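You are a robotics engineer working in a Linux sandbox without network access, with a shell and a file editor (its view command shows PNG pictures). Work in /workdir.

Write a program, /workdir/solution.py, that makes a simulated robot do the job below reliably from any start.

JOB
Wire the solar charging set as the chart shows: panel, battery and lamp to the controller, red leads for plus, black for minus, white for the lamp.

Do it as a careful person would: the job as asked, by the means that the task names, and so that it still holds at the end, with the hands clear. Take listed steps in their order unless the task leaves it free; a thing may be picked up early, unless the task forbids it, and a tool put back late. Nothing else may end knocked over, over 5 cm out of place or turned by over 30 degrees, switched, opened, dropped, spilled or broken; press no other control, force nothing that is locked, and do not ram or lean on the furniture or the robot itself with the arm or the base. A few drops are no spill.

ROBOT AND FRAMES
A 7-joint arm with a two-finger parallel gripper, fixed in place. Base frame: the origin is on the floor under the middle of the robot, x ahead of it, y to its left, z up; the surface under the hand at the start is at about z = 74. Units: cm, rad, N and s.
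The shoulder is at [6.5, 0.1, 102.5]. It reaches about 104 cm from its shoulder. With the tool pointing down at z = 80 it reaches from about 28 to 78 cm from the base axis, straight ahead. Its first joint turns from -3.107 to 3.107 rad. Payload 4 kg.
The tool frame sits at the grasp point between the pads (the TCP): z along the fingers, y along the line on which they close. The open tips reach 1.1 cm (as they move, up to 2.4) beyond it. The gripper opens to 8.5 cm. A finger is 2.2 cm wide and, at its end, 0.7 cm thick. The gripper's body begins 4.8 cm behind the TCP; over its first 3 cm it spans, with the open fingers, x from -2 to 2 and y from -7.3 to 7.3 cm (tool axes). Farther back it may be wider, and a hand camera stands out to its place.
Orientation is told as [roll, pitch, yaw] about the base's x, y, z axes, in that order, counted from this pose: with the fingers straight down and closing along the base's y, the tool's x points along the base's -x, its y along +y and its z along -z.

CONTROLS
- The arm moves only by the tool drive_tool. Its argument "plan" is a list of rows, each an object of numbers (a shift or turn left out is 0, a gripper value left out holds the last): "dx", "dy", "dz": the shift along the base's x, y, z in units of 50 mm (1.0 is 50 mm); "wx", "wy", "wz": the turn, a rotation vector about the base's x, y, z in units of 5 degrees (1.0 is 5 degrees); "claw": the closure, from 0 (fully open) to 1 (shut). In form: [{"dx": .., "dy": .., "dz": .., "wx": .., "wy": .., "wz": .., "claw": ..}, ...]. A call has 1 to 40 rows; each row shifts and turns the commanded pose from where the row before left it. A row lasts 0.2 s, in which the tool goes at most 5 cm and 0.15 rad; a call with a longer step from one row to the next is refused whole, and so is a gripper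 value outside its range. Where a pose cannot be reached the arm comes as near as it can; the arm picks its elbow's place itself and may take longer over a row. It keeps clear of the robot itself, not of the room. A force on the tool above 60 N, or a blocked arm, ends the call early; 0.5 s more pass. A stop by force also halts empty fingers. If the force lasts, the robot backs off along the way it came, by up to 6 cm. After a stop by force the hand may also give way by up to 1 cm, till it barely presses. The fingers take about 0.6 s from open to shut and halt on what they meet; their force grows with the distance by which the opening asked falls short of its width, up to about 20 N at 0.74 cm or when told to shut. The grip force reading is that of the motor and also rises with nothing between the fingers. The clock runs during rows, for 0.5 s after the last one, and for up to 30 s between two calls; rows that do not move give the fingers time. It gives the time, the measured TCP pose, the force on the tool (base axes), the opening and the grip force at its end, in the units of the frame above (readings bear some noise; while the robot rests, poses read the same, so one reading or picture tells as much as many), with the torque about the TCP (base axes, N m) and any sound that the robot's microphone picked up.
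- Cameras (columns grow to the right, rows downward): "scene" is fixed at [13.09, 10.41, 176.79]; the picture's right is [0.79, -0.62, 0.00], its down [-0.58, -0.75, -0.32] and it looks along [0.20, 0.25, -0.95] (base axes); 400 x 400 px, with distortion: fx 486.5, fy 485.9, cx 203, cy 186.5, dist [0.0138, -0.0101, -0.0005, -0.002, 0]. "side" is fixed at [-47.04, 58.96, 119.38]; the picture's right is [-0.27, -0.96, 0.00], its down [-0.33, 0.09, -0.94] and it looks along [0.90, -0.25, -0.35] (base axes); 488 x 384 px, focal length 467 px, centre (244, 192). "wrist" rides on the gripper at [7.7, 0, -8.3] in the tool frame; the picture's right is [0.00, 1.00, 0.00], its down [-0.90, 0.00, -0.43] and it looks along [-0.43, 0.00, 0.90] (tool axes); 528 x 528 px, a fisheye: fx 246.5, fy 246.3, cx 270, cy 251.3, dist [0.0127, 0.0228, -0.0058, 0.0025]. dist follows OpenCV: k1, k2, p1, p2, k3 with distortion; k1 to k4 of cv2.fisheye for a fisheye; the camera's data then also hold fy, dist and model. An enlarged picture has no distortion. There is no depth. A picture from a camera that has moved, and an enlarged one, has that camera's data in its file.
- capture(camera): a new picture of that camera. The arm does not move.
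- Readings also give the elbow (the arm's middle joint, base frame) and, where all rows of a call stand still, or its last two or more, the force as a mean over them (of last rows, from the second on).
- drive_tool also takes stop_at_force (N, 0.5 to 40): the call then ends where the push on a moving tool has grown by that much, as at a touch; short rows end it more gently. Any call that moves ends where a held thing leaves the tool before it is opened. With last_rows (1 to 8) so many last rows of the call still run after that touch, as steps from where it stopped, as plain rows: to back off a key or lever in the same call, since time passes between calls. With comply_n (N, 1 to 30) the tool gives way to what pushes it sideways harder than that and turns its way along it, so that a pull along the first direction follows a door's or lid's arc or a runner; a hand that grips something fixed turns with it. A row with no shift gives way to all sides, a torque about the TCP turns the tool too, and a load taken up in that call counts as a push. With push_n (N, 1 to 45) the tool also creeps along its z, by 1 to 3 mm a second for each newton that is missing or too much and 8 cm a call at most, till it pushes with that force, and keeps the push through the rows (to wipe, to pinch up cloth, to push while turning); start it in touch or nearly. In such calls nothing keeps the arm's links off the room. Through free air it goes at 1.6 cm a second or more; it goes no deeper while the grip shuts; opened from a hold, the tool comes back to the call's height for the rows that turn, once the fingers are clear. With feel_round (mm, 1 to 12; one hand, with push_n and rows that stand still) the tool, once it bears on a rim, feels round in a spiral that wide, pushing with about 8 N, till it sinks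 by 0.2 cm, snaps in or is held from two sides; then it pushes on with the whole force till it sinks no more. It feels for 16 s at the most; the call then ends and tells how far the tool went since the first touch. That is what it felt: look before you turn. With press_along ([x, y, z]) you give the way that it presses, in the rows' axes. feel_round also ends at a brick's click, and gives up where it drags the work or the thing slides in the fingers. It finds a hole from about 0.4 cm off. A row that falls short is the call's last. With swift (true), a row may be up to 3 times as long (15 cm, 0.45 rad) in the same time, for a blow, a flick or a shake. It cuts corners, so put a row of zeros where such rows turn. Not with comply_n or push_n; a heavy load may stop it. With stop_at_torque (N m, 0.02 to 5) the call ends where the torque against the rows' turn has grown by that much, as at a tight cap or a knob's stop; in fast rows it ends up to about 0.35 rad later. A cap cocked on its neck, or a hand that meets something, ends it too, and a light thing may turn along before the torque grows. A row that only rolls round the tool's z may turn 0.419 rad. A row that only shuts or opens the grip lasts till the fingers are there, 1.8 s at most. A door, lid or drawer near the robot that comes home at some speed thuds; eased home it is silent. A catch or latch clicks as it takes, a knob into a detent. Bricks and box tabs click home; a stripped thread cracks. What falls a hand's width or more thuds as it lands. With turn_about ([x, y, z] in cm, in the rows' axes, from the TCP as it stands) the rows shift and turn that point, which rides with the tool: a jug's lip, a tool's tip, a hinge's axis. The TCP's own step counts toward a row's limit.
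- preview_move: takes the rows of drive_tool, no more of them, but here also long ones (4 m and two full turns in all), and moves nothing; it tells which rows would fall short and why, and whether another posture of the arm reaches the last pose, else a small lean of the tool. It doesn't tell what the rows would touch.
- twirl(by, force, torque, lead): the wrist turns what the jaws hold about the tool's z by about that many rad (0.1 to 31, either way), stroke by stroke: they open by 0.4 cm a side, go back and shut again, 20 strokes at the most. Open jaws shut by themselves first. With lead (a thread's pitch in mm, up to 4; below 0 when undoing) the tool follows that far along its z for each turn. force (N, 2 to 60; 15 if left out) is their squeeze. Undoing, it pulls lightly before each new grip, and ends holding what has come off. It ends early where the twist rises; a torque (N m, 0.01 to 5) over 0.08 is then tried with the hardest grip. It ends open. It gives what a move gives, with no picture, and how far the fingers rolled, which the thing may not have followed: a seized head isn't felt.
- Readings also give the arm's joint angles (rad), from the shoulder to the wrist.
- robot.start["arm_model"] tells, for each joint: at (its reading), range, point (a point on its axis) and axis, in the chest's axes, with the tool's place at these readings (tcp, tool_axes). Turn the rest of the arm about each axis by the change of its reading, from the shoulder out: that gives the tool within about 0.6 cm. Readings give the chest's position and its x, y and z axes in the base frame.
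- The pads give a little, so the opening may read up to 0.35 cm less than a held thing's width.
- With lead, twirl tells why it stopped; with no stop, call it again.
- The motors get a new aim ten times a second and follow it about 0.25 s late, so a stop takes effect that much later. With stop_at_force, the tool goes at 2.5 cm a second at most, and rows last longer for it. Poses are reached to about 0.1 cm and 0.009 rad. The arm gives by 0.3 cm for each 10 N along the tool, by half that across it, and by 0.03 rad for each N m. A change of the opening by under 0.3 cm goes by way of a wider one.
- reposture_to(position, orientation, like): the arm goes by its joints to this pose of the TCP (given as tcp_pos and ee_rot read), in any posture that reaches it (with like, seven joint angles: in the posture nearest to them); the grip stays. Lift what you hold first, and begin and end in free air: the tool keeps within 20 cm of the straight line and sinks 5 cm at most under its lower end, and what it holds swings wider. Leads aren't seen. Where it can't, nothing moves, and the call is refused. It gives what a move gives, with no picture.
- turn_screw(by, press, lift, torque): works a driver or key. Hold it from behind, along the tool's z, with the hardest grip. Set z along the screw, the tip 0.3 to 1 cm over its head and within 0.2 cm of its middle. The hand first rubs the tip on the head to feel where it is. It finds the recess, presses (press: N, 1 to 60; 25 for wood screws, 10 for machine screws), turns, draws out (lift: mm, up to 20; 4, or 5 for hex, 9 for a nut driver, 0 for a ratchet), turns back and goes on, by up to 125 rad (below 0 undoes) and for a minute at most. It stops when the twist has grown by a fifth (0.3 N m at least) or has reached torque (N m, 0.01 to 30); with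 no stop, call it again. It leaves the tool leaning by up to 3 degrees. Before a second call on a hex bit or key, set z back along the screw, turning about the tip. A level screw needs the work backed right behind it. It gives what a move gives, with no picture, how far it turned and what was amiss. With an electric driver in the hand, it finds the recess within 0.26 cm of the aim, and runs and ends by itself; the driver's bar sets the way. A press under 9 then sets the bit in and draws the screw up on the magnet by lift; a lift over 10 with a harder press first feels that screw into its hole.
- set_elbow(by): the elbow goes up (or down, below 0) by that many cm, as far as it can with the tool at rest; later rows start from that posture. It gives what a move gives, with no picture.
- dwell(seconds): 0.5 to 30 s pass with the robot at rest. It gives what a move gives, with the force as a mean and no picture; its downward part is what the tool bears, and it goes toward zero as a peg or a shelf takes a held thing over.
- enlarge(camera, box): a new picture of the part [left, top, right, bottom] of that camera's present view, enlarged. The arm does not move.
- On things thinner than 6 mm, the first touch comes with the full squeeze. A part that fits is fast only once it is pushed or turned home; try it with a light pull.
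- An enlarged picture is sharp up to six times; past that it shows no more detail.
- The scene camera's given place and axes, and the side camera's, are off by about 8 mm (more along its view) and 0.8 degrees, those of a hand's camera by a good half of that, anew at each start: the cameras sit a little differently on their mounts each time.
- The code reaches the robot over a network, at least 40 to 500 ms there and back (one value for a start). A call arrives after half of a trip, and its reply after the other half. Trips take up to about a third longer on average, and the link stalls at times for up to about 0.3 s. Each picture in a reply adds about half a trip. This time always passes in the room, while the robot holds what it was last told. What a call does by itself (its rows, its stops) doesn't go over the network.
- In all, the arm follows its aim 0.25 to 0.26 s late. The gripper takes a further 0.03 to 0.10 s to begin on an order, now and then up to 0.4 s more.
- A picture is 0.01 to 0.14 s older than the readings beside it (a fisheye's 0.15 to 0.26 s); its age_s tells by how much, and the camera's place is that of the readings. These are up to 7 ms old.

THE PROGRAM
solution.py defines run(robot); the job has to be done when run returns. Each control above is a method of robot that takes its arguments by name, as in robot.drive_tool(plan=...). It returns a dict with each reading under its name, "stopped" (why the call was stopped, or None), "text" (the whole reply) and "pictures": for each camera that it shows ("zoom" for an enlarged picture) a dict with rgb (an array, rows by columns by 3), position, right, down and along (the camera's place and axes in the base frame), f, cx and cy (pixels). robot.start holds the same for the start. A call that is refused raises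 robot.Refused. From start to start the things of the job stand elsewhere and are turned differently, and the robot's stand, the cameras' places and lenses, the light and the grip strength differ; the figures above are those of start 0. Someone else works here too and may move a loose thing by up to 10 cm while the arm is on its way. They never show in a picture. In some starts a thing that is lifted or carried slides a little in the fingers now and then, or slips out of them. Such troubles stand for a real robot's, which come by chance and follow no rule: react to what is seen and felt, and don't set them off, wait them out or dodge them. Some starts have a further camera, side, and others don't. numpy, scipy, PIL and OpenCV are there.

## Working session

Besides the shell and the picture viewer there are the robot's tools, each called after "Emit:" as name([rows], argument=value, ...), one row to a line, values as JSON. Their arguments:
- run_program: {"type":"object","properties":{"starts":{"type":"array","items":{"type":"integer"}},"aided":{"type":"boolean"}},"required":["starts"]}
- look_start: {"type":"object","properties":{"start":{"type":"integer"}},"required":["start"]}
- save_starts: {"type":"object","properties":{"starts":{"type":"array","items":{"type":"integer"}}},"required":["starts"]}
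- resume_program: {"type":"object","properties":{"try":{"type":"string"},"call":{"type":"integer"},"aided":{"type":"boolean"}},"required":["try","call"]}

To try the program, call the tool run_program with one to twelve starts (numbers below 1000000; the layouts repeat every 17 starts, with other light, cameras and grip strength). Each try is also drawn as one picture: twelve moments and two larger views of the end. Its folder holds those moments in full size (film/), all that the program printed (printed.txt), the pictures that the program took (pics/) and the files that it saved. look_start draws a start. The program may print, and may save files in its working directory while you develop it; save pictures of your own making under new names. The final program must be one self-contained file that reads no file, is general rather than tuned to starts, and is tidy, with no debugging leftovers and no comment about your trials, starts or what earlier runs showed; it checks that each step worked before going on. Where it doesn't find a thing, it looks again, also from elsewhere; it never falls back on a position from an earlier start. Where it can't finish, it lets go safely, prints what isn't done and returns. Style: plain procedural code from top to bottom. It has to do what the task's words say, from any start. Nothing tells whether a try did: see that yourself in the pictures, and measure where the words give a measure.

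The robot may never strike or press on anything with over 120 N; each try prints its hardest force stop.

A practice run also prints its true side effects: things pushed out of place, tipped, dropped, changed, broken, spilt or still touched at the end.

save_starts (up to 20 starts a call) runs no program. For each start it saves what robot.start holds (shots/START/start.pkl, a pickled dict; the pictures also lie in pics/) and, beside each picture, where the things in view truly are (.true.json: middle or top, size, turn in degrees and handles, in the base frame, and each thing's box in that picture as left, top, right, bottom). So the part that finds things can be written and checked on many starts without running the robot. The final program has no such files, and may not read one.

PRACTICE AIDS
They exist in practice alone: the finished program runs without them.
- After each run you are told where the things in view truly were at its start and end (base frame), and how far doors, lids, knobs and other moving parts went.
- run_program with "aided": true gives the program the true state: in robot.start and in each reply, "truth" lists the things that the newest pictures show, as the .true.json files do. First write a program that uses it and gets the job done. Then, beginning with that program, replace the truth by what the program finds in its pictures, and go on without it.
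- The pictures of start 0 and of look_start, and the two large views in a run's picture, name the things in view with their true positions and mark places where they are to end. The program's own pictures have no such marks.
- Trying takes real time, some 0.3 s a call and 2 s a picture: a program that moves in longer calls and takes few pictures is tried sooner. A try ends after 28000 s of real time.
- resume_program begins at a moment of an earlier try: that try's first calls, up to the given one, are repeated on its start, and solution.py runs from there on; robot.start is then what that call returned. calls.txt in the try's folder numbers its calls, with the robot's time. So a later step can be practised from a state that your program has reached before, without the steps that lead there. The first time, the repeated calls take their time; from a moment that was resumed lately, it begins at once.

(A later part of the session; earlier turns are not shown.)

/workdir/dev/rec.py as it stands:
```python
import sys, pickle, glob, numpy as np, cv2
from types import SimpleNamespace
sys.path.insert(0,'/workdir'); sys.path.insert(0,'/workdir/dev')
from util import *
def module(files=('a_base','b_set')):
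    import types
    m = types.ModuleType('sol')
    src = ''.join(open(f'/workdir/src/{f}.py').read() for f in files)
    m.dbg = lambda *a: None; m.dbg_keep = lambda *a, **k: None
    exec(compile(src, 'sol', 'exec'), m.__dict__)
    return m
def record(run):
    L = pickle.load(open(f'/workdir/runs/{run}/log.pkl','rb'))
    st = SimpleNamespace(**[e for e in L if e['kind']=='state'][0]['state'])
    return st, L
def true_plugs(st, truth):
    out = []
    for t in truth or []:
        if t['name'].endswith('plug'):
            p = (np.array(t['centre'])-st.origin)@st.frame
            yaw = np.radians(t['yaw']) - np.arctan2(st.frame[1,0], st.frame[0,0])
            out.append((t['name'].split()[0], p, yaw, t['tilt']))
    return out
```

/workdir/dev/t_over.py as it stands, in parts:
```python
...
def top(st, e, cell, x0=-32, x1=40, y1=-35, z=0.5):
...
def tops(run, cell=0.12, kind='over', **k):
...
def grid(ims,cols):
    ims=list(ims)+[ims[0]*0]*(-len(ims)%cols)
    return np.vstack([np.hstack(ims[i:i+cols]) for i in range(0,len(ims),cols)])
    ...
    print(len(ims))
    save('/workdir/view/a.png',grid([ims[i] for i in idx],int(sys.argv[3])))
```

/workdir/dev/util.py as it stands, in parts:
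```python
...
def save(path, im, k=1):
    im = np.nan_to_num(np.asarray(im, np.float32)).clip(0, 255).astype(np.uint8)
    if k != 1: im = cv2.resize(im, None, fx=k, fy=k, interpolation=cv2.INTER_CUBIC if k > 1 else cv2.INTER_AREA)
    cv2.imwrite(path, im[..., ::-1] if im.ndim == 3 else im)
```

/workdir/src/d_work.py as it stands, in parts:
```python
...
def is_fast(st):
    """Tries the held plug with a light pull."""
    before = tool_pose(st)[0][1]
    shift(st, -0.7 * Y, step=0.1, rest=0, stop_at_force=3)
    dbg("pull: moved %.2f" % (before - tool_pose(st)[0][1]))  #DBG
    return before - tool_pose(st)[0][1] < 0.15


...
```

Emit:
run_program(starts=[130,144,161,145,134,131,119,142,121,135,132,126])

```text
start 130: the program ran to its end; ended at 1183 s after 377 calls; force stops 0; side effects: none; picture: runs/022_start130/film.png
truly, at the start (base frame, cm): red patch lead middle [4.9, 51.5, 74.3]; red lead plug middle [12.1, 59.3, 74.6], turned -61.0 degrees; red lead plug middle [15.4, 53.3, 74.6], turned -61.0 degrees; black patch lead middle [15.6, 46.9, 74.3]; black lead plug middle [23.8, 53.8, 74.6], turned -68.0 degrees; black lead plug middle [26.3, 47.5, 74.6], turned -68.0 degrees; white patch lead middle [27.0, 30.1, 74.3]; white lead plug middle [29.7, 41.6, 74.6], turned -30.0 degrees; white lead plug middle [35.6, 38.2, 74.6], turned -30.0 degrees; black patch lead middle [35.4, 26.9, 74.3]; black lead plug middle [40.8, 36.2, 74.6], turned -49.0 degrees; black lead plug middle [45.2, 31.0, 74.6], turned -49.0 degrees; red patch lead middle [40.9, 11.6, 74.3]; red lead plug middle [41.4, 22.3, 74.6], turned -21.0 degrees; red lead plug middle [47.8, 19.9, 74.6], turned -21.0 degrees; red lamp block middle [-6.1, 57.7,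 76.3], turned -45.0 degrees
truly, at the end (base frame, cm): red patch lead middle [17.6, 52.9, 76.2]; red lead plug middle [20.3, 63.9, 78.2], turned -45.0 degrees; red lead plug middle [28.8, 55.4, 78.2], turned -45.0 degrees; black patch lead middle [20.3, 50.2, 76.3]; black lead plug middle [22.8, 61.3, 78.2], turned -45.0 degrees; black lead plug middle [31.3, 52.8, 78.2], turned -45.0 degrees; white patch lead middle [39.9, 29.7, 76.1]; white lead plug middle [39.6, 44.1, 78.2], turned -45.0 degrees; white lead plug middle [54.7, 28.9, 78.1], turned -46.0 degrees; black patch lead middle [35.7, 35.8, 76.0]; black lead plug middle [36.8, 47.3, 78.2], turned -45.0 degrees; black lead plug middle [48.3, 35.9, 78.2], turned -45.0 degrees; red patch lead middle [34.0, 37.7, 76.4]; red lead plug middle [34.3, 49.8, 78.2], turned -45.0 degrees; red lead plug middle [45.7, 38.4, 78.2], turned -45.0 degrees
 b-4 r-20 b-16 r~ r-8 wp wph b20 b3 r16 r~cx r~chs r~ch r0 w8 w29
Done: panel, battery and lamp are wired to the controller.

start 144: the program ran to its end; ended at 1668 s after 498 calls; force stops 0; side effects: none; picture: runs/022_start144/film.png
truly, at the start (base frame, cm): red patch lead middle [36.4, 19.7, 74.3]; red lead plug middle [46.5, 23.2, 74.6], turned -89.0 degrees; red lead plug middle [46.6, 16.4, 74.6], turned -89.0 degrees; black patch lead middle [41.3, 4.1, 74.3]; black lead plug middle [49.4, 11.1, 74.6], turned -68.0 degrees; black lead plug middle [52.0, 4.8, 74.6], turned -68.0 degrees; white patch lead middle [33.5, -10.4, 74.2]; white lead plug middle [43.1, -3.8, 74.6], turned -70.0 degrees; white lead plug middle [45.5, -10.2, 74.6], turned -70.0 degrees; black patch lead middle [31.3, -21.4, 74.3]; black lead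 plug middle [38.3, -13.3, 74.6], turned -60.0 degrees; black lead plug middle [41.8, -19.1, 74.6], turned -59.0 degrees; red patch lead middle [41.0, -21.9, 74.3]; red lead plug middle [50.1, -15.4, 74.6], turned -99.0 degrees; red lead plug middle [49.1, -22.1, 74.6], turned -99.0 degrees
truly, at the end (base frame, cm): red patch lead middle [44.8, 14.9, 76.4]; red lead plug middle [54.5, 20.8, 78.2], turned -90.0 degrees; red lead plug middle [54.5, 8.8, 78.2], turned -90.0 degrees; black patch lead middle [44.9, 11.1, 76.2]; black lead plug middle [54.5, 17.2, 78.2], turned -90.0 degrees; black lead plug middle [54.5, 5.2, 78.2], turned -90.0 degrees; white patch lead middle [45.6, -17.5, 77.0]; white lead plug middle [54.2, -28.2, 78.1], turned -90.0 degrees; white lead plug middle [54.2, -6.8, 78.2], turned -90.0 degrees; black patch lead middle [45.5, -12.0, 76.6]; black lead plug middle [54.5, -2.6, 78.2], turned -90.0 degrees; black lead plug middle [54.5, -18.8, 78.2], turned -90.0 degrees; red patch lead middle [46.6, -9.2, 77.0]; red lead plug middle [54.5, 1.0, 78.2], turned -90.0 degrees; red lead plug middle [54.5, -15.2, 78.2], turned -91.0 degrees; wiring chart middle [76.4, -10.2, 87.3], turned -91.0 degrees
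 b-4 r-20 r-8 b-16 wph wp r0 b20 b4 r~ch r~hs r~hs r~x r~x r~x r~h r~ r~ r~ r16 w29 w~ch w8
Done: panel, battery and lamp are wired to the controller.

start 161: the program ran to its end; ended at 1320 s after 406 calls; force stops 0; side effects: none; picture: runs/022_start161/film.png
truly, at the start (base frame, cm): red patch lead middle [36.4, 19.7, 74.3]; red lead plug middle [46.5, 23.2, 74.6], turned -89.0 degrees; red lead plug middle [46.6, 16.4, 74.6], turned -89.0 degrees; black patch lead middle [41.3, 4.1, 74.3]; black lead plug middle [49.4, 11.1, 74.6], turned -68.0 degrees; black lead plug middle [52.0, 4.8, 74.6], turned -68.0 degrees; white patch lead middle [33.5, -10.4, 74.2]; white lead plug middle [43.1, -3.8, 74.6], turned -70.0 degrees; white lead plug middle [45.5, -10.2, 74.6], turned -70.0 degrees; black patch lead middle [31.3, -21.4, 74.3]; black lead plug middle [38.3, -13.3, 74.6], turned -60.0 degrees; black lead plug middle [41.8, -19.1, 74.6], turned -59.0 degrees; red patch lead middle [41.0, -21.9, 74.3]; red lead plug middle [50.1, -15.4, 74.6], turned -99.0 degrees; red lead plug middle [49.1, -22.1, 74.6], turned -99.0 degrees
truly, at the end (base frame, cm): red patch lead middle [44.8, 14.9, 76.3]; red lead plug middle [54.5, 20.8, 78.2], turned -90.0 degrees; red lead plug middle [54.5, 8.8, 78.2], turned -90.0 degrees; black patch lead middle [44.8, 11.1, 76.2]; black lead plug middle [54.5, 17.2, 78.2], turned -90.0 degrees; black lead plug middle [54.5, 5.2, 78.2], turned -90.0 degrees; white patch lead middle [46.2, -17.2, 76.7]; white lead plug middle [54.2, -28.2, 78.2], turned -90.0 degrees; white lead plug middle [54.2, -6.8, 78.2], turned -90.0 degrees; black patch lead middle [45.4, -10.8, 76.2]; black lead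 plug middle [54.5, -2.6, 78.2], turned -90.0 degrees; black lead plug middle [54.5, -18.8, 78.2], turned -90.0 degrees; red patch lead middle [46.2, -9.0, 76.2]; red lead plug middle [54.5, 1.0, 78.2], turned -90.0 degrees; red lead plug middle [54.5, -15.2, 78.2], turned -90.0 degrees; wiring chart middle [76.4, -10.2, 87.3], turned -91.0 degrees
 b-5 r-20 r-8 b-17 wph wp r0 b19 b3! r16 b~c b3 w29 w~x w~c w~ w~ w7
Done: panel, battery and lamp are wired to the controller.

start 145: the program ran to its end; ended at 1583 s after 508 calls; force stops 0; side effects: none; picture: runs/022_start145/film.png
truly, at the start (base frame, cm): red patch lead middle [14.6, 45.7, 74.3]; red lead plug middle [19.1, 55.5, 74.6], turned -43.0 degrees; red lead plug middle [24.0, 50.8, 74.6], turned -43.0 degrees; black patch lead middle [23.8, 37.8, 74.3]; black lead plug middle [27.6, 47.8, 74.6], turned -39.0 degrees; black lead plug middle [32.8, 43.5, 74.6], turned -39.0 degrees; white patch lead middle [36.7, 31.2, 74.5]; white lead plug middle [41.1, 42.0, 74.6], turned -40.0 degrees; white lead plug middle [46.3, 37.6, 74.6], turned -40.0 degrees; black patch lead middle [29.7, 26.5, 74.3]; black lead plug middle [36.0, 35.1, 74.6], turned -55.0 degrees; black lead plug middle [39.9, 29.6, 74.6], turned -55.0 degrees; red patch lead middle [42.4, 21.6, 74.3]; red lead plug middle [48.2, 30.6, 74.6], turned -51.0 degrees; red lead plug middle [52.4, 25.3, 74.6], turned -51.0 degrees
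truly, at the end (base frame, cm): red patch lead middle [24.7, 52.9, 76.3]; red lead plug middle [27.4, 63.8, 78.2], turned -45.0 degrees; red lead plug middle [35.8, 55.4, 78.2], turned -45.0 degrees; black patch lead middle [27.4, 50.1, 76.2]; black lead plug middle [29.9, 61.3, 78.2], turned -45.0 degrees; black lead plug middle [38.4, 52.8, 78.2], turned -45.0 degrees; white patch lead middle [47.2, 29.3, 76.0]; white lead plug middle [46.4, 43.9, 78.2], turned -45.0 degrees; white lead plug middle [61.8, 29.0, 78.2], turned -45.0 degrees; black patch lead middle [42.9, 35.3, 76.2]; black lead plug middle [43.9, 47.3, 78.2], turned -45.0 degrees; black lead plug middle [55.4, 35.9, 78.2], turned -45.0 degrees; red patch lead middle [44.7, 42.3, 78.6]; red lead plug middle [41.4, 49.8, 78.2], turned -45.0 degrees; red lead plug middle [52.8, 38.4, 78.2], turned -45.0 degrees; wiring chart middle [54.1, 71.6, 87.3], turned -44.0 degrees
 b-5 r-20! r-20 r-8 b~ b-17 wph wp r-1 wpc r16 b3! b3 b19 w7 w29 P3 P7 P3 P7 P3 P7 P3 P7
Not done: not every plug could be seen to be home.

start 134: the program ran to its end; ended at 1454 s after 457 calls; force stops 0; side effects: none; picture: runs/022_start134/film.png
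truly, at the start (base frame, cm): red patch lead middle [17.5, 42.7, 74.3]; red lead plug middle [23.0, 51.9, 74.6], turned -50.0 degrees; red lead plug middle [27.4, 46.7, 74.6], turned -50.0 degrees; black patch lead middle [25.9, 33.9, 74.3]; black lead plug middle [29.9, 43.8, 74.6], turned -41.0 degrees; black lead plug middle [35.1, 39.4, 74.6], turned -41.0 degrees; white patch lead middle [40.7, 23.2, 74.3]; white lead plug middle [47.0, 33.2, 74.6], turned -49.0 degrees; white lead plug middle [51.5, 28.0, 74.6], turned -49.0 degrees; black patch lead middle [30.7, 18.1, 74.4]; black lead plug middle [33.9, 28.4, 74.6], turned -36.0 degrees; black lead plug middle [39.4, 24.4, 74.6], turned -37.0 degrees; red patch lead middle [45.0, 4.4, 74.3]; red lead plug middle [47.6, 14.7, 74.6], turned -33.0 degrees; red lead plug middle [53.3, 11.1, 74.6], turned -33.0 degrees
truly, at the end (base frame, cm): red patch lead middle [24.7, 45.8, 76.2]; red lead plug middle [27.4, 56.8, 78.2], turned -45.0 degrees; red lead plug middle [35.8, 48.3, 78.2], turned -45.0 degrees; black patch lead middle [27.7, 42.9, 76.3]; black lead plug middle [29.9, 54.2, 78.2], turned -45.0 degrees; black lead plug middle [38.4, 45.7, 78.2], turned -45.0 degrees; white patch lead middle [48.1, 22.2, 76.2]; white lead plug middle [46.5, 37.0, 78.1], turned -49.0 degrees; white lead plug middle [61.8, 21.9, 78.2], turned -45.0 degrees; black patch lead middle [43.0, 28.0, 76.3]; black lead plug middle [43.9, 40.2, 78.2], turned -45.0 degrees; black lead plug middle [55.4, 28.8, 78.2], turned -45.0 degrees; red patch lead middle [43.4, 37.5, 81.1]; red lead plug middle [41.4, 42.8, 78.2], turned -47.0 degrees; red lead plug middle [52.8, 31.3, 78.2], turned -46.0 degrees; wiring chart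 middle [59.4, 60.1, 87.3], turned -42.0 degrees
 r-20 b-4 b~c r-8 - b~c b-16 wp wph b4 b20 wp r16 r0^ w29 w8 P8 P8 P8 P8
Not done: not every plug could be seen to be home.

start 131: the program ran to its end; ended at 1449 s after 475 calls; force stops 0; side effects: none; picture: runs/022_start131/film.png
truly, at the start (base frame, cm): red patch lead middle [20.9, 42.7, 74.4]; red lead plug middle [24.1, 52.8, 74.6], turned -38.0 degrees; red lead plug middle [29.7, 48.8, 74.6], turned -38.0 degrees; black patch lead middle [24.3, 43.8, 74.3]; black lead plug middle [29.4, 53.2, 74.6], turned -46.0 degrees; black lead plug middle [34.0, 48.2, 74.6], turned -46.0 degrees; white patch lead middle [39.0, 24.8, 74.3]; white lead plug middle [39.6, 36.6, 74.6], turned -19.0 degrees; white lead plug middle [46.0, 34.3, 74.6], turned -18.0 degrees; black patch lead middle [43.5, 14.3, 74.3]; black lead plug middle [41.7, 25.6, 74.6], turned -1.0 degrees; black lead plug middle [48.3, 22.9, 74.6], turned -8.0 degrees; red patch lead middle [46.3, 18.7, 74.7]; red lead plug middle [53.6, 22.5, 74.7], turned 135.0 degrees; red lead plug middle [57.2, 19.0, 74.6], turned 84.0 degrees; red lamp block middle [4.5, 54.2, 76.3], turned -45.0 degrees
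truly, at the end (base frame, cm): red patch lead middle [28.4, 49.1, 76.4]; red lead plug middle [30.9, 60.3, 78.2], turned -45.0 degrees; red lead plug middle [39.4, 51.8, 78.2], turned -45.0 degrees; black patch lead middle [30.8, 46.7, 76.2]; black lead plug middle [33.5, 57.8, 78.2], turned -45.0 degrees; black lead plug middle [41.9, 49.3, 78.2], turned -45.0 degrees; white patch lead middle [52.0, 25.4, 75.8]; white lead plug middle [50.2, 40.5, 78.2], turned -45.0 degrees; white lead plug middle [65.3, 25.4, 78.2], turned -45.0 degrees; black patch lead middle [46.1, 32.6, 76.0]; black lead plug middle [47.4, 43.8, 78.2], turned -45.0 degrees; black lead plug middle [58.9, 32.3, 78.2], turned -45.0 degrees; red patch lead middle [44.1, 34.2, 76.7]; red lead plug middle [56.4, 34.9, 78.2], turned 135.0 degrees; red lead plug middle [44.9, 46.3, 78.2], turned 136.0 degrees; wiring chart middle [70.7, 52.4, 87.3], turned -43.0 degrees
 b-17 b-5 r-8 r-20 wp wph b19 b~c wp b~ b3 r~ r~ r~ r~ r~ r-1 r~ r16 w7 w29
Done: panel, battery and lamp are wired to the controller.

start 119: the program ran to its end; ended at 960 s after 308 calls; force stops 0; side effects: none; picture: runs/022_start119/film.png
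truly, at the start (base frame, cm): red patch lead middle [11.8, 46.9, 74.3]; red lead plug middle [17.9, 55.7, 74.6], turned -53.0 degrees; red lead plug middle [21.9, 50.3, 74.6], turned -53.0 degrees; black patch lead middle [25.7, 33.3, 74.3]; black lead plug middle [32.2, 41.8, 74.6], turned -56.0 degrees; black lead plug middle [36.0, 36.2, 74.6], turned -56.0 degrees; white patch lead middle [28.9, 28.8, 74.3]; white lead plug middle [34.6, 39.2, 74.6], turned -45.0 degrees; white lead plug middle [39.3, 34.4, 74.6], turned -45.0 degrees; black patch lead middle [39.5, 19.4, 74.4]; black lead plug middle [42.0, 29.7, 74.6], turned -31.0 degrees; black lead plug middle [47.7, 26.3, 74.6], turned -35.0 degrees; red patch lead middle [46.3, 16.9, 74.3]; red lead plug middle [53.8, 24.6, 74.6], turned -62.0 degrees; red lead plug middle [56.8, 18.5, 74.6], turned -63.0 degrees; red lamp block middle [-2.5, 54.2, 76.3], turned -45.0 degrees
truly, at the end (base frame, cm): red patch lead middle [21.2, 49.3, 76.2]; red lead plug middle [23.8, 60.3, 78.2], turned -45.0 degrees; red lead plug middle [32.3, 51.8, 78.2], turned -45.0 degrees; black patch lead middle [28.9, 45.4, 77.4]; black lead plug middle [26.4, 57.8, 78.2], turned -45.0 degrees; black lead plug middle [34.9, 49.3, 78.2], turned -44.0 degrees; white patch lead middle [43.1, 32.2, 77.9]; white lead plug middle [43.1, 40.6, 78.2], turned -45.0 degrees; white lead plug middle [58.2, 25.5, 78.2], turned -46.0 degrees; black patch lead middle [39.6, 31.5, 76.1]; black lead plug middle [40.4, 43.8, 78.2], turned -45.0 degrees; black lead plug middle [51.8, 32.3, 78.2], turned -45.0 degrees; red patch lead middle [36.9, 34.3, 76.2]; red lead plug middle [37.8, 46.3, 78.2], turned -45.0 degrees; red lead plug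 middle [49.3, 34.9, 78.2], turned -45.0 degrees
 r-20 r-8 b-17 b-5 wp wp wp b19 b3 r0 r16 w7 w29
Done: panel, battery and lamp are wired to the controller.

start 142: the program ran to its end; ended at 940 s after 266 calls; force stops 0; side effects: none; picture: runs/022_start142/film.png
truly, at the start (base frame, cm): red patch lead middle [35.1, 14.4, 74.3]; red lead plug middle [45.6, 16.5, 74.6], turned -97.0 degrees; red lead plug middle [44.8, 9.7, 74.6], turned -97.0 degrees; black patch lead middle [40.1, 3.7, 74.3]; black lead plug middle [50.3, 0.4, 74.6], turned -127.0 degrees; black lead plug middle [46.2, -5.1, 74.6], turned -127.0 degrees; white patch lead middle [32.7, -19.5, 74.3]; white lead plug middle [39.2, -9.6, 74.6], turned -50.0 degrees; white lead plug middle [43.6, -14.8, 74.6], turned -50.0 degrees; black patch lead middle [39.1, -29.7, 74.3]; black lead plug middle [47.1, -22.5, 74.6], turned -66.0 degrees; black lead plug middle [49.8, -28.8, 74.6], turned -66.0 degrees; red patch lead middle [33.6, -40.4, 74.3]; red lead plug middle [42.6, -34.6, 74.6], turned -75.0 degrees; red lead plug middle [44.3, -41.2, 74.6], turned -75.0 degrees; link block middle [44.5, 25.1, 75.9], turned -90.0 degrees
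truly, at the end (base frame, cm): red patch lead middle [44.8, 4.6, 76.3]; red lead plug middle [54.5, 10.8, 78.2], turned -89.0 degrees; red lead plug middle [54.5, -1.2, 78.2], turned -90.0 degrees; black patch lead middle [44.9, 1.3, 76.2]; black lead plug middle [54.5, 7.2, 78.2], turned -90.0 degrees; black lead plug middle [54.5, -4.8, 78.2], turned -90.0 degrees; white patch lead middle [44.2, -27.4, 76.1]; white lead plug middle [54.2, -16.8, 78.1], turned -90.0 degrees; white lead plug middle [54.2, -38.2, 78.2], turned -90.0 degrees; black patch lead middle [45.3, -20.7, 76.2]; black lead plug middle [54.5, -12.6, 78.2], turned -90.0 degrees; black lead plug middle [54.5, -28.8, 78.2], turned -90.0 degrees; red patch lead middle [45.3, -16.7, 76.3]; red lead plug middle [54.5, -9.0, 78.2], turned -90.0 degrees; red lead plug middle [54.5, -25.2, 78.2], turned -90.0 degrees; wiring chart middle [77.4, -18.0, 87.3], turned -94.0 degrees
 b-17 b-5 r-8 r-20 wp b19 b3 r0 r16 w7 w29
Done: panel, battery and lamp are wired to the controller.

start 121: the program ran to its end; ended at 991 s after 309 calls; force stops 0; side effects: none; picture: runs/022_start121/film.png
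truly, at the start (base frame, cm): red patch lead middle [19.4, 50.8, 74.3]; red lead plug middle [23.1, 60.9, 74.6], turned -39.0 degrees; red lead plug middle [28.4, 56.6, 74.6], turned -39.0 degrees; black patch lead middle [24.4, 40.6, 74.3]; black lead plug middle [31.9, 48.3, 74.6], turned -63.0 degrees; black lead plug middle [35.0, 42.2, 74.6], turned -63.0 degrees; white patch lead middle [39.3, 28.3, 74.3]; white lead plug middle [40.9, 40.0, 74.6], turned -24.0 degrees; white lead plug middle [47.1, 37.2, 74.6], turned -24.0 degrees; black patch lead middle [43.4, 19.8, 74.3]; black lead plug middle [48.7, 29.1, 74.6], turned -48.0 degrees; black lead plug middle [53.2, 24.0, 74.6], turned -49.0 degrees; red patch lead middle [42.1, 8.8, 74.3]; red lead plug middle [44.6, 19.3, 74.6], turned -32.0 degrees; red lead plug middle [50.3, 15.6, 74.6], turned -32.0 degrees
truly, at the end (base frame, cm): red patch lead middle [28.3, 49.2, 76.4]; red lead plug middle [30.9, 60.3, 78.2], turned -45.0 degrees; red lead plug middle [39.4, 51.8, 78.2], turned -45.0 degrees; black patch lead middle [30.8, 46.8, 76.2]; black lead plug middle [33.4, 57.8, 78.2], turned -45.0 degrees; black lead plug middle [41.9, 49.3, 78.2], turned -45.0 degrees; white patch lead middle [50.6, 26.0, 76.1]; white lead plug middle [50.2, 40.6, 78.2], turned -45.0 degrees; white lead plug middle [65.3, 25.4, 78.2], turned -45.0 degrees; black patch lead middle [46.7, 31.5, 76.2]; black lead plug middle [47.4, 43.8, 78.2], turned -45.0 degrees; black lead plug middle [58.9, 32.3, 78.2], turned -45.0 degrees; red patch lead middle [44.1, 34.1, 76.3]; red lead plug middle [44.9, 46.3, 78.2], turned -45.0 degrees; red lead plug middle [56.4, 34.9, 78.2], turned -45.0 degrees; wiring chart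 middle [65.3, 56.8, 87.3], turned -40.0 degrees
 b-15 b-3 r-7 r-19 wp wph b21 b4 r17 r~h r1 w9 w30
Done: panel, battery and lamp are wired to the controller.

start 135: the program ran to its end; ended at 953 s after 316 calls; force stops 0; side effects: none; picture: runs/022_start135/film.png
truly, at the start (base frame, cm): red patch lead middle [23.1, 46.5, 74.3]; red lead plug middle [26.9, 56.5, 74.6], turned -39.0 degrees; red lead plug middle [32.2, 52.2, 74.6], turned -39.0 degrees; black patch lead middle [31.7, 38.9, 74.3]; black lead plug middle [36.4, 48.5, 74.6], turned -45.0 degrees; black lead plug middle [41.2, 43.7, 74.6], turned -45.0 degrees; white patch lead middle [34.9, 36.5, 74.3]; white lead plug middle [39.9, 47.2, 74.6], turned -42.0 degrees; white lead plug middle [45.0, 42.7, 74.6], turned -42.0 degrees; black patch lead middle [48.6, 18.7, 74.3]; black lead plug middle [50.4, 29.2, 74.6], turned -29.0 degrees; black lead plug middle [56.4, 26.0, 74.6], turned -29.0 degrees; red patch lead middle [60.6, 11.0, 74.3]; red lead plug middle [63.3, 21.3, 74.6], turned -33.0 degrees; red lead plug middle [69.0, 17.6, 74.6], turned -33.0 degrees
truly, at the end (base frame, cm): red patch lead middle [31.7, 52.9, 76.2]; red lead plug middle [34.4, 63.9, 78.2], turned -45.0 degrees; red lead plug middle [42.9, 55.4, 78.2], turned -45.0 degrees; black patch lead middle [34.4, 50.1, 76.3]; black lead plug middle [37.0, 61.3, 78.2], turned -45.0 degrees; black lead plug middle [45.5, 52.8, 78.2], turned -45.0 degrees; white patch lead middle [54.7, 29.2, 76.2]; white lead plug middle [53.7, 44.1, 78.3], turned -44.0 degrees; white lead plug middle [68.9, 29.0, 78.2], turned -45.0 degrees; black patch lead middle [50.2, 35.0, 76.2]; black lead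 plug middle [51.0, 47.3, 78.2], turned -45.0 degrees; black lead plug middle [62.4, 35.8, 78.2], turned -45.0 degrees; red patch lead middle [47.4, 37.8, 76.3]; red lead plug middle [48.4, 49.8, 78.2], turned -45.0 degrees; red lead plug middle [59.9, 38.4, 78.2], turned -45.0 degrees; wiring chart middle [69.4, 61.6, 87.3], turned -44.0 degrees
 wp b-5 wph b-17 r-20 r-8 wp b19 b3 r0 r16 w29 w7
Done: panel, battery and lamp are wired to the controller.

start 132: the program ran to its end; ended at 899 s after 285 calls; force stops 0; side effects: none; picture: runs/022_start132/film.png
truly, at the start (base frame, cm): red patch lead middle [19.8, 53.0, 74.4]; red lead plug middle [23.9, 63.5, 74.6], turned -39.0 degrees; red lead plug middle [28.0, 58.6, 74.6], turned -33.0 degrees; black patch lead middle [25.9, 48.4, 74.4]; black lead plug middle [33.1, 55.7, 74.6], turned -63.0 degrees; black lead plug middle [36.4, 50.8, 74.6], turned -60.0 degrees; white patch lead middle [36.9, 30.5, 74.3]; white lead plug middle [42.4, 41.0, 74.6], turned -44.0 degrees; white lead plug middle [47.3, 36.2, 74.6], turned -44.0 degrees; black patch lead middle [46.1, 27.4, 74.3]; black lead plug middle [53.5, 35.1, 74.6], turned -63.0 degrees; black lead plug middle [56.7, 29.0, 74.6], turned -63.0 degrees; red patch lead middle [64.5, 14.0, 74.3]; red lead plug middle [66.6, 24.3, 74.6], turned -27.0 degrees; red lead plug middle [72.6, 21.2, 74.6], turned -27.0 degrees
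truly, at the end (base frame, cm): red patch lead middle [32.1, 52.5, 76.4]; red lead plug middle [34.4, 63.9, 78.2], turned -45.0 degrees; red lead plug middle [42.9, 55.4, 78.2], turned -45.0 degrees; black patch lead middle [36.7, 50.3, 76.7]; black lead plug middle [37.0, 61.3, 78.2], turned -45.0 degrees; black lead plug middle [45.4, 52.8, 78.2], turned -45.0 degrees; white patch lead middle [54.2, 29.6, 76.1]; white lead plug middle [53.7, 44.1, 78.2], turned -45.0 degrees; white lead plug middle [68.9, 29.0, 78.2], turned -45.0 degrees; black patch lead middle [50.2, 35.1, 76.2]; black lead plug middle [51.0, 47.3, 78.2], turned -45.0 degrees; black lead plug middle [62.4, 35.8, 78.2], turned -45.0 degrees; red patch lead middle [47.3, 38.0, 76.3]; red lead plug middle [48.4, 49.8, 78.2], turned -45.0 degrees; red lead plug middle [59.9, 38.4, 78.2], turned -45.0 degrees; wiring chart middle [72.9, 59.0, 87.3], turned -35.0 degrees
 b-19 b-7 r-10 r-22 wp wp b17 b1 r-2 r14 w5 w27
Done: panel, battery and lamp are wired to the controller.

start 126: the program ran to its end; ended at 1350 s after 427 calls; force stops 0; side effects: none; picture: runs/022_start126/film.png
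truly, at the start (base frame, cm): red patch lead middle [30.5, 39.5, 74.3]; red lead plug middle [31.3, 50.5, 74.6], turned -16.0 degrees; red lead plug middle [36.6, 47.5, 74.6], turned -20.0 degrees; black patch lead middle [39.2, 34.3, 74.3]; black lead plug middle [44.7, 43.7, 74.6], turned -45.0 degrees; black lead plug middle [48.9, 38.4, 74.6], turned -47.0 degrees; white patch lead middle [39.4, 27.7, 74.3]; white lead plug middle [43.9, 38.5, 74.6], turned -43.0 degrees; white lead plug middle [49.3, 34.3, 74.6], turned -39.0 degrees; black patch lead middle [52.8, 17.1, 74.4]; black lead plug middle [57.2, 26.9, 74.6], turned -43.0 degrees; black lead plug middle [62.1, 22.3, 74.6], turned -44.0 degrees; red patch lead middle [54.9, 10.4, 74.4]; red lead plug middle [64.4, 15.4, 74.6], turned -81.0 degrees; red lead plug middle [65.4, 8.6, 74.6], turned -81.0 degrees; red lamp block middle [15.1, 50.6, 76.3], turned -45.0 degrees
truly, at the end (base frame, cm): red patch lead middle [38.8, 45.9, 76.2]; red lead plug middle [41.5, 56.8, 78.2], turned -45.0 degrees; red lead plug middle [50.0, 48.3, 78.2], turned -46.0 degrees; black patch lead middle [41.5, 43.1, 76.3]; black lead plug middle [44.1, 54.2, 78.2], turned -45.0 degrees; black lead plug middle [52.5, 45.8, 78.2], turned -45.0 degrees; white patch lead middle [61.3, 22.5, 76.1]; white lead plug middle [60.8, 37.0, 78.1], turned -45.0 degrees; white lead plug middle [75.9, 21.9, 78.2], turned -45.0 degrees; black patch lead middle [57.4, 27.9, 76.2]; black lead plug middle [58.1, 40.2, 78.2], turned -45.0 degrees; black lead plug middle [69.5, 28.8, 78.2], turned -45.0 degrees; red patch lead middle [54.9, 30.4, 76.2]; red lead plug middle [55.5, 42.8, 78.2], turned -45.0 degrees; red lead plug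 middle [67.0, 31.3, 78.2], turned -45.0 degrees; wiring chart middle [79.0, 52.7, 87.3], turned -44.0 degrees
 wph b-5 b-17 r-20 r~ r-8 wph wph b19 b3 r~c r16 r-1 w7 w29 P19 P19 P19 P19
Not done: not every plug could be seen to be home.
```

```bash
cd /workdir && for s in 145 134 126; do echo == $s; grep -E "^push|^pull|^inspect" runs/022_start$s/dbg.txt | sed "s/push: first/P/; s/pull: moved/L/; s/heard 'heard: snap'/S/; s/heard ''/-/; s/inspect/I/; s/True //" | grep -vE "^I .* (-0\.[01].|0\.0.)$" | tail -32 | tr '\n' ';'; echo; done; cat > dev/t_insp.py <<'E'
from t_over import *
ims=[]
for a in sys.argv[1:]:
    r,x,k=a.split(':'); x=float(x)
    st,L=record(r)
    E=[e for e in L if e['kind']=='inspect' and min(abs(np.array(e['xs'])-x))<1]
    e=E[int(k)]; im=top(st,e,0.045,x-10,x+10,-14,4.2)
    cv2.putText(im,a+' t=%d'%e['time'],(3,im.shape[0]-5),0,0.5,(255,255,0),1); ims.append(im[:378,:444])
save('/workdir/view/a.png',grid(ims,3))
E
cd dev; python3 t_insp.py 022_start145:7:0 022_start134:8:0 022_start126:19:0 022_start145:7:-1 022_start134:8:-1 022_start126:19:-1
```

```text
== 145
P 0.48 gap 0.45 -;L 0.04;I 3 0.94;P 0.55 gap -0.20 S;L -0.01;I 3 0.98;I 3 0.34;I 7 0.22;P 0.57 gap 0.60 -;L 0.22;P 0.42 gap 0.38 -;L 0.04;I 3 1.42;I 3 1.42;I 7 0.22;P 1.59 gap 1.56 -;L -0.01;P 0.41 gap 0.38 -;L 0.04;I 3 1.42;I 3 0.58;I 7 0.22;P 0.84 gap 0.66 -;L 0.01;P 0.43 gap 0.38 -;L 0.07;I 3 1.06;I 7 0.22;P 1.26 gap 1.18 -;L 0.01;P 0.42 gap 0.34 -;L 0.06;
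== 134
L 0.02;P 0.46 gap -0.35 S;L 0.01;P 0.47 gap -0.07 S;L 0.02;P 1.44 gap -0.37 S;L 0.01;P 0.60 gap 0.30 -;P 0.49 gap 0.16 S;L 0.03;P 0.45 gap -0.24 S;L 0.03;P 0.45 gap -0.31 S;L 0.01;P 0.67 gap 0.04 S;L 0.03;P 0.45 gap -0.33 S;L 0.01;P 0.37 gap -0.16 S;L 0.00;I 8 0.78;P 0.99 gap -0.25 -;L 0.06;I 8 1.02;P 1.21 gap 1.10 -;L 0.02;I 8 1.02;P 1.21 gap 1.02 -;L 0.01;I 8 1.10;P 1.27 gap 1.17 -;L 0.03;
== 126
P 0.42 gap -0.11 S;L 0.01;P 0.55 gap 0.03 S;L 0.01;P 0.48 gap -0.07 S;L 0.04;P 0.43 gap -0.07 S;L 0.00;P 0.49 gap -0.04 S;L 0.02;P 0.43 gap -0.09 S;L 0.00;P 0.43 gap -0.08 S;L 0.00;P 0.29 gap -0.23 S;L 0.00;P 0.42 gap -0.09 S;L 0.00;P 0.44 gap -0.07 S;L 0.01;I 19 0.38;P 0.56 gap 0.57 -;L 0.01;I 19 0.26;P 0.46 gap 0.45 -;L 0.03;I 19 0.46;P 0.65 gap 0.64 -;L 0.02;I 19 0.26;P 0.45 gap 0.44 -;L 0.03;
```

View /workdir/view/a.png

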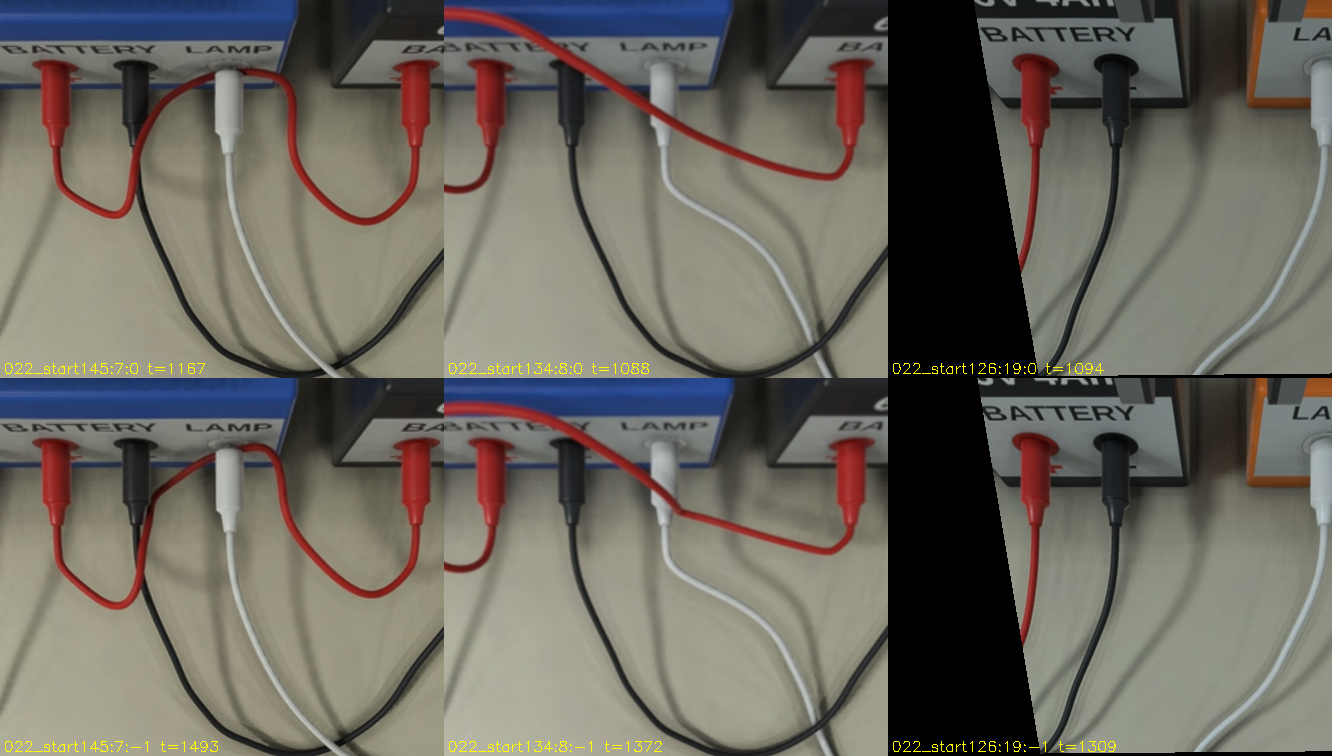

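```bash
cd /workdir/dev; cat > t_two.py <<'E'
from t_over import *
cell,cols,x0,x1,y1=map(float,sys.argv[1:6]); ims=[]
for a in sys.argv[6:]:
    r,idx=a.split(':'); T=tops(r,cell=cell,x0=x0,x1=x1,y1=y1)
    ims+=[T[int(i)] for i in idx.split(',')]
save('/workdir/view/a.png',grid(ims,int(cols)))
E
python3 t_two.py 0.13 4 -10 33 -30 022_start145:8,9,10,11,12,13,14,15 022_start134:11,12,13,14
```

```text
(no output)
```

View /workdir/view/a.png

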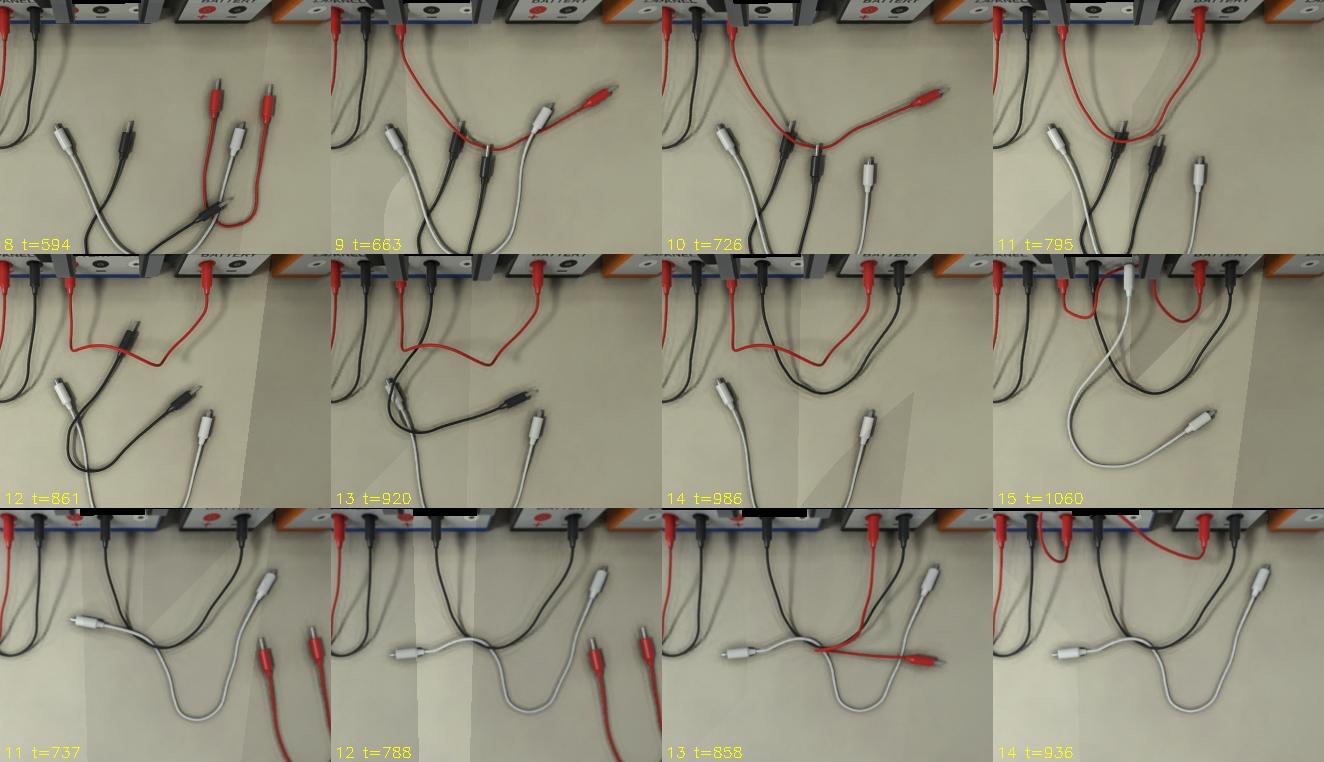

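```bash
cd /workdir; for r in 022_start130 022_start134 022_start121 022_start126 019_start105 019_start117 019_start109; do echo -n "$r "; grep "^moves" runs/$r/dbg.txt | grep -E "red[^>]*>(-1|0|1)', '[^>]*red[^>]*>1[5-7]'\]" | tail -1 | cut -c1-200; done; grep "^moves" runs/022_start144/dbg.txt | sed -n 5,8p | cut -c1-250; cd dev; python3 t_two.py 0.13 4 -7 37 -30 022_start144:6,7,8,9,10,12,16,18 022_start131:6,10,11,12,13,14,15,16
```

```text
022_start130 moves ['28.5 red [ 24.7 -15.7   0.4] f1.43 >0', '14.2 red [ 31.  -13.    0.4] f1.39 >16']
022_start134 moves ['20.7 red [ 24.4 -16.7   0.2] f1.33 >0', '14.9 red [ 31.  -15.3   0.2] f1.30 >16']
022_start121 moves ['23.8 red [ 13.9 -12.7   0. ] f1.48 >1', '14.5 red [ 27.2 -18.1  -0.5] f1.46 >17']
022_start126 moves ['16.7 red [ 14.8 -18.3   0.3] f1.38 >-1', '16.4 red [ 30.2 -18.3  -0.6] f1.44 >16']
019_start105 moves ['25.7 red [ 12.  -13.2   0.5] f1.39 >0', '14.2 red [ 30.5 -14.2  -0.3] f1.43 >16']
019_start117 moves ['20.7 red [ 24.1 -16.8   0.2] f1.37 >0', '14.9 red [ 30.7 -15.3   0.2] f1.34 >16']
019_start109 moves ['29.5 red [ 16.  -11.4  -0.1] f1.48 >0', '24.4 red [ 31.3 -17.9  -0.9] f1.46 >16']
moves ['20.1 red [16.5 -5.6 -0.1] f1.43 >0', '29.7 red [23.3 -6.6 -0.1] f1.45 >16', '39.4 black [ 14.6 -17.5   0.5] f1.43 >4', '36.4 black [ 20.5 -14.1   0.5] f1.37 >20']
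moves ['19.0 red [22.4 -5.8 -1.3] f1.41 >16', '20.4 black [ 14.6 -17.5   0.5] f1.40 >4', '16.1 black [ 17.4 -14.1   0.7] f1.42 >20']
moves ['11.0 red [22.4 -5.8 -1.3] f1.23 >16', '6.0 black [ 14.6 -17.5   0.5] f1.42 >4']
moves ['11.7 red [22.  -5.9 -1.4] f1.28 >16']
```

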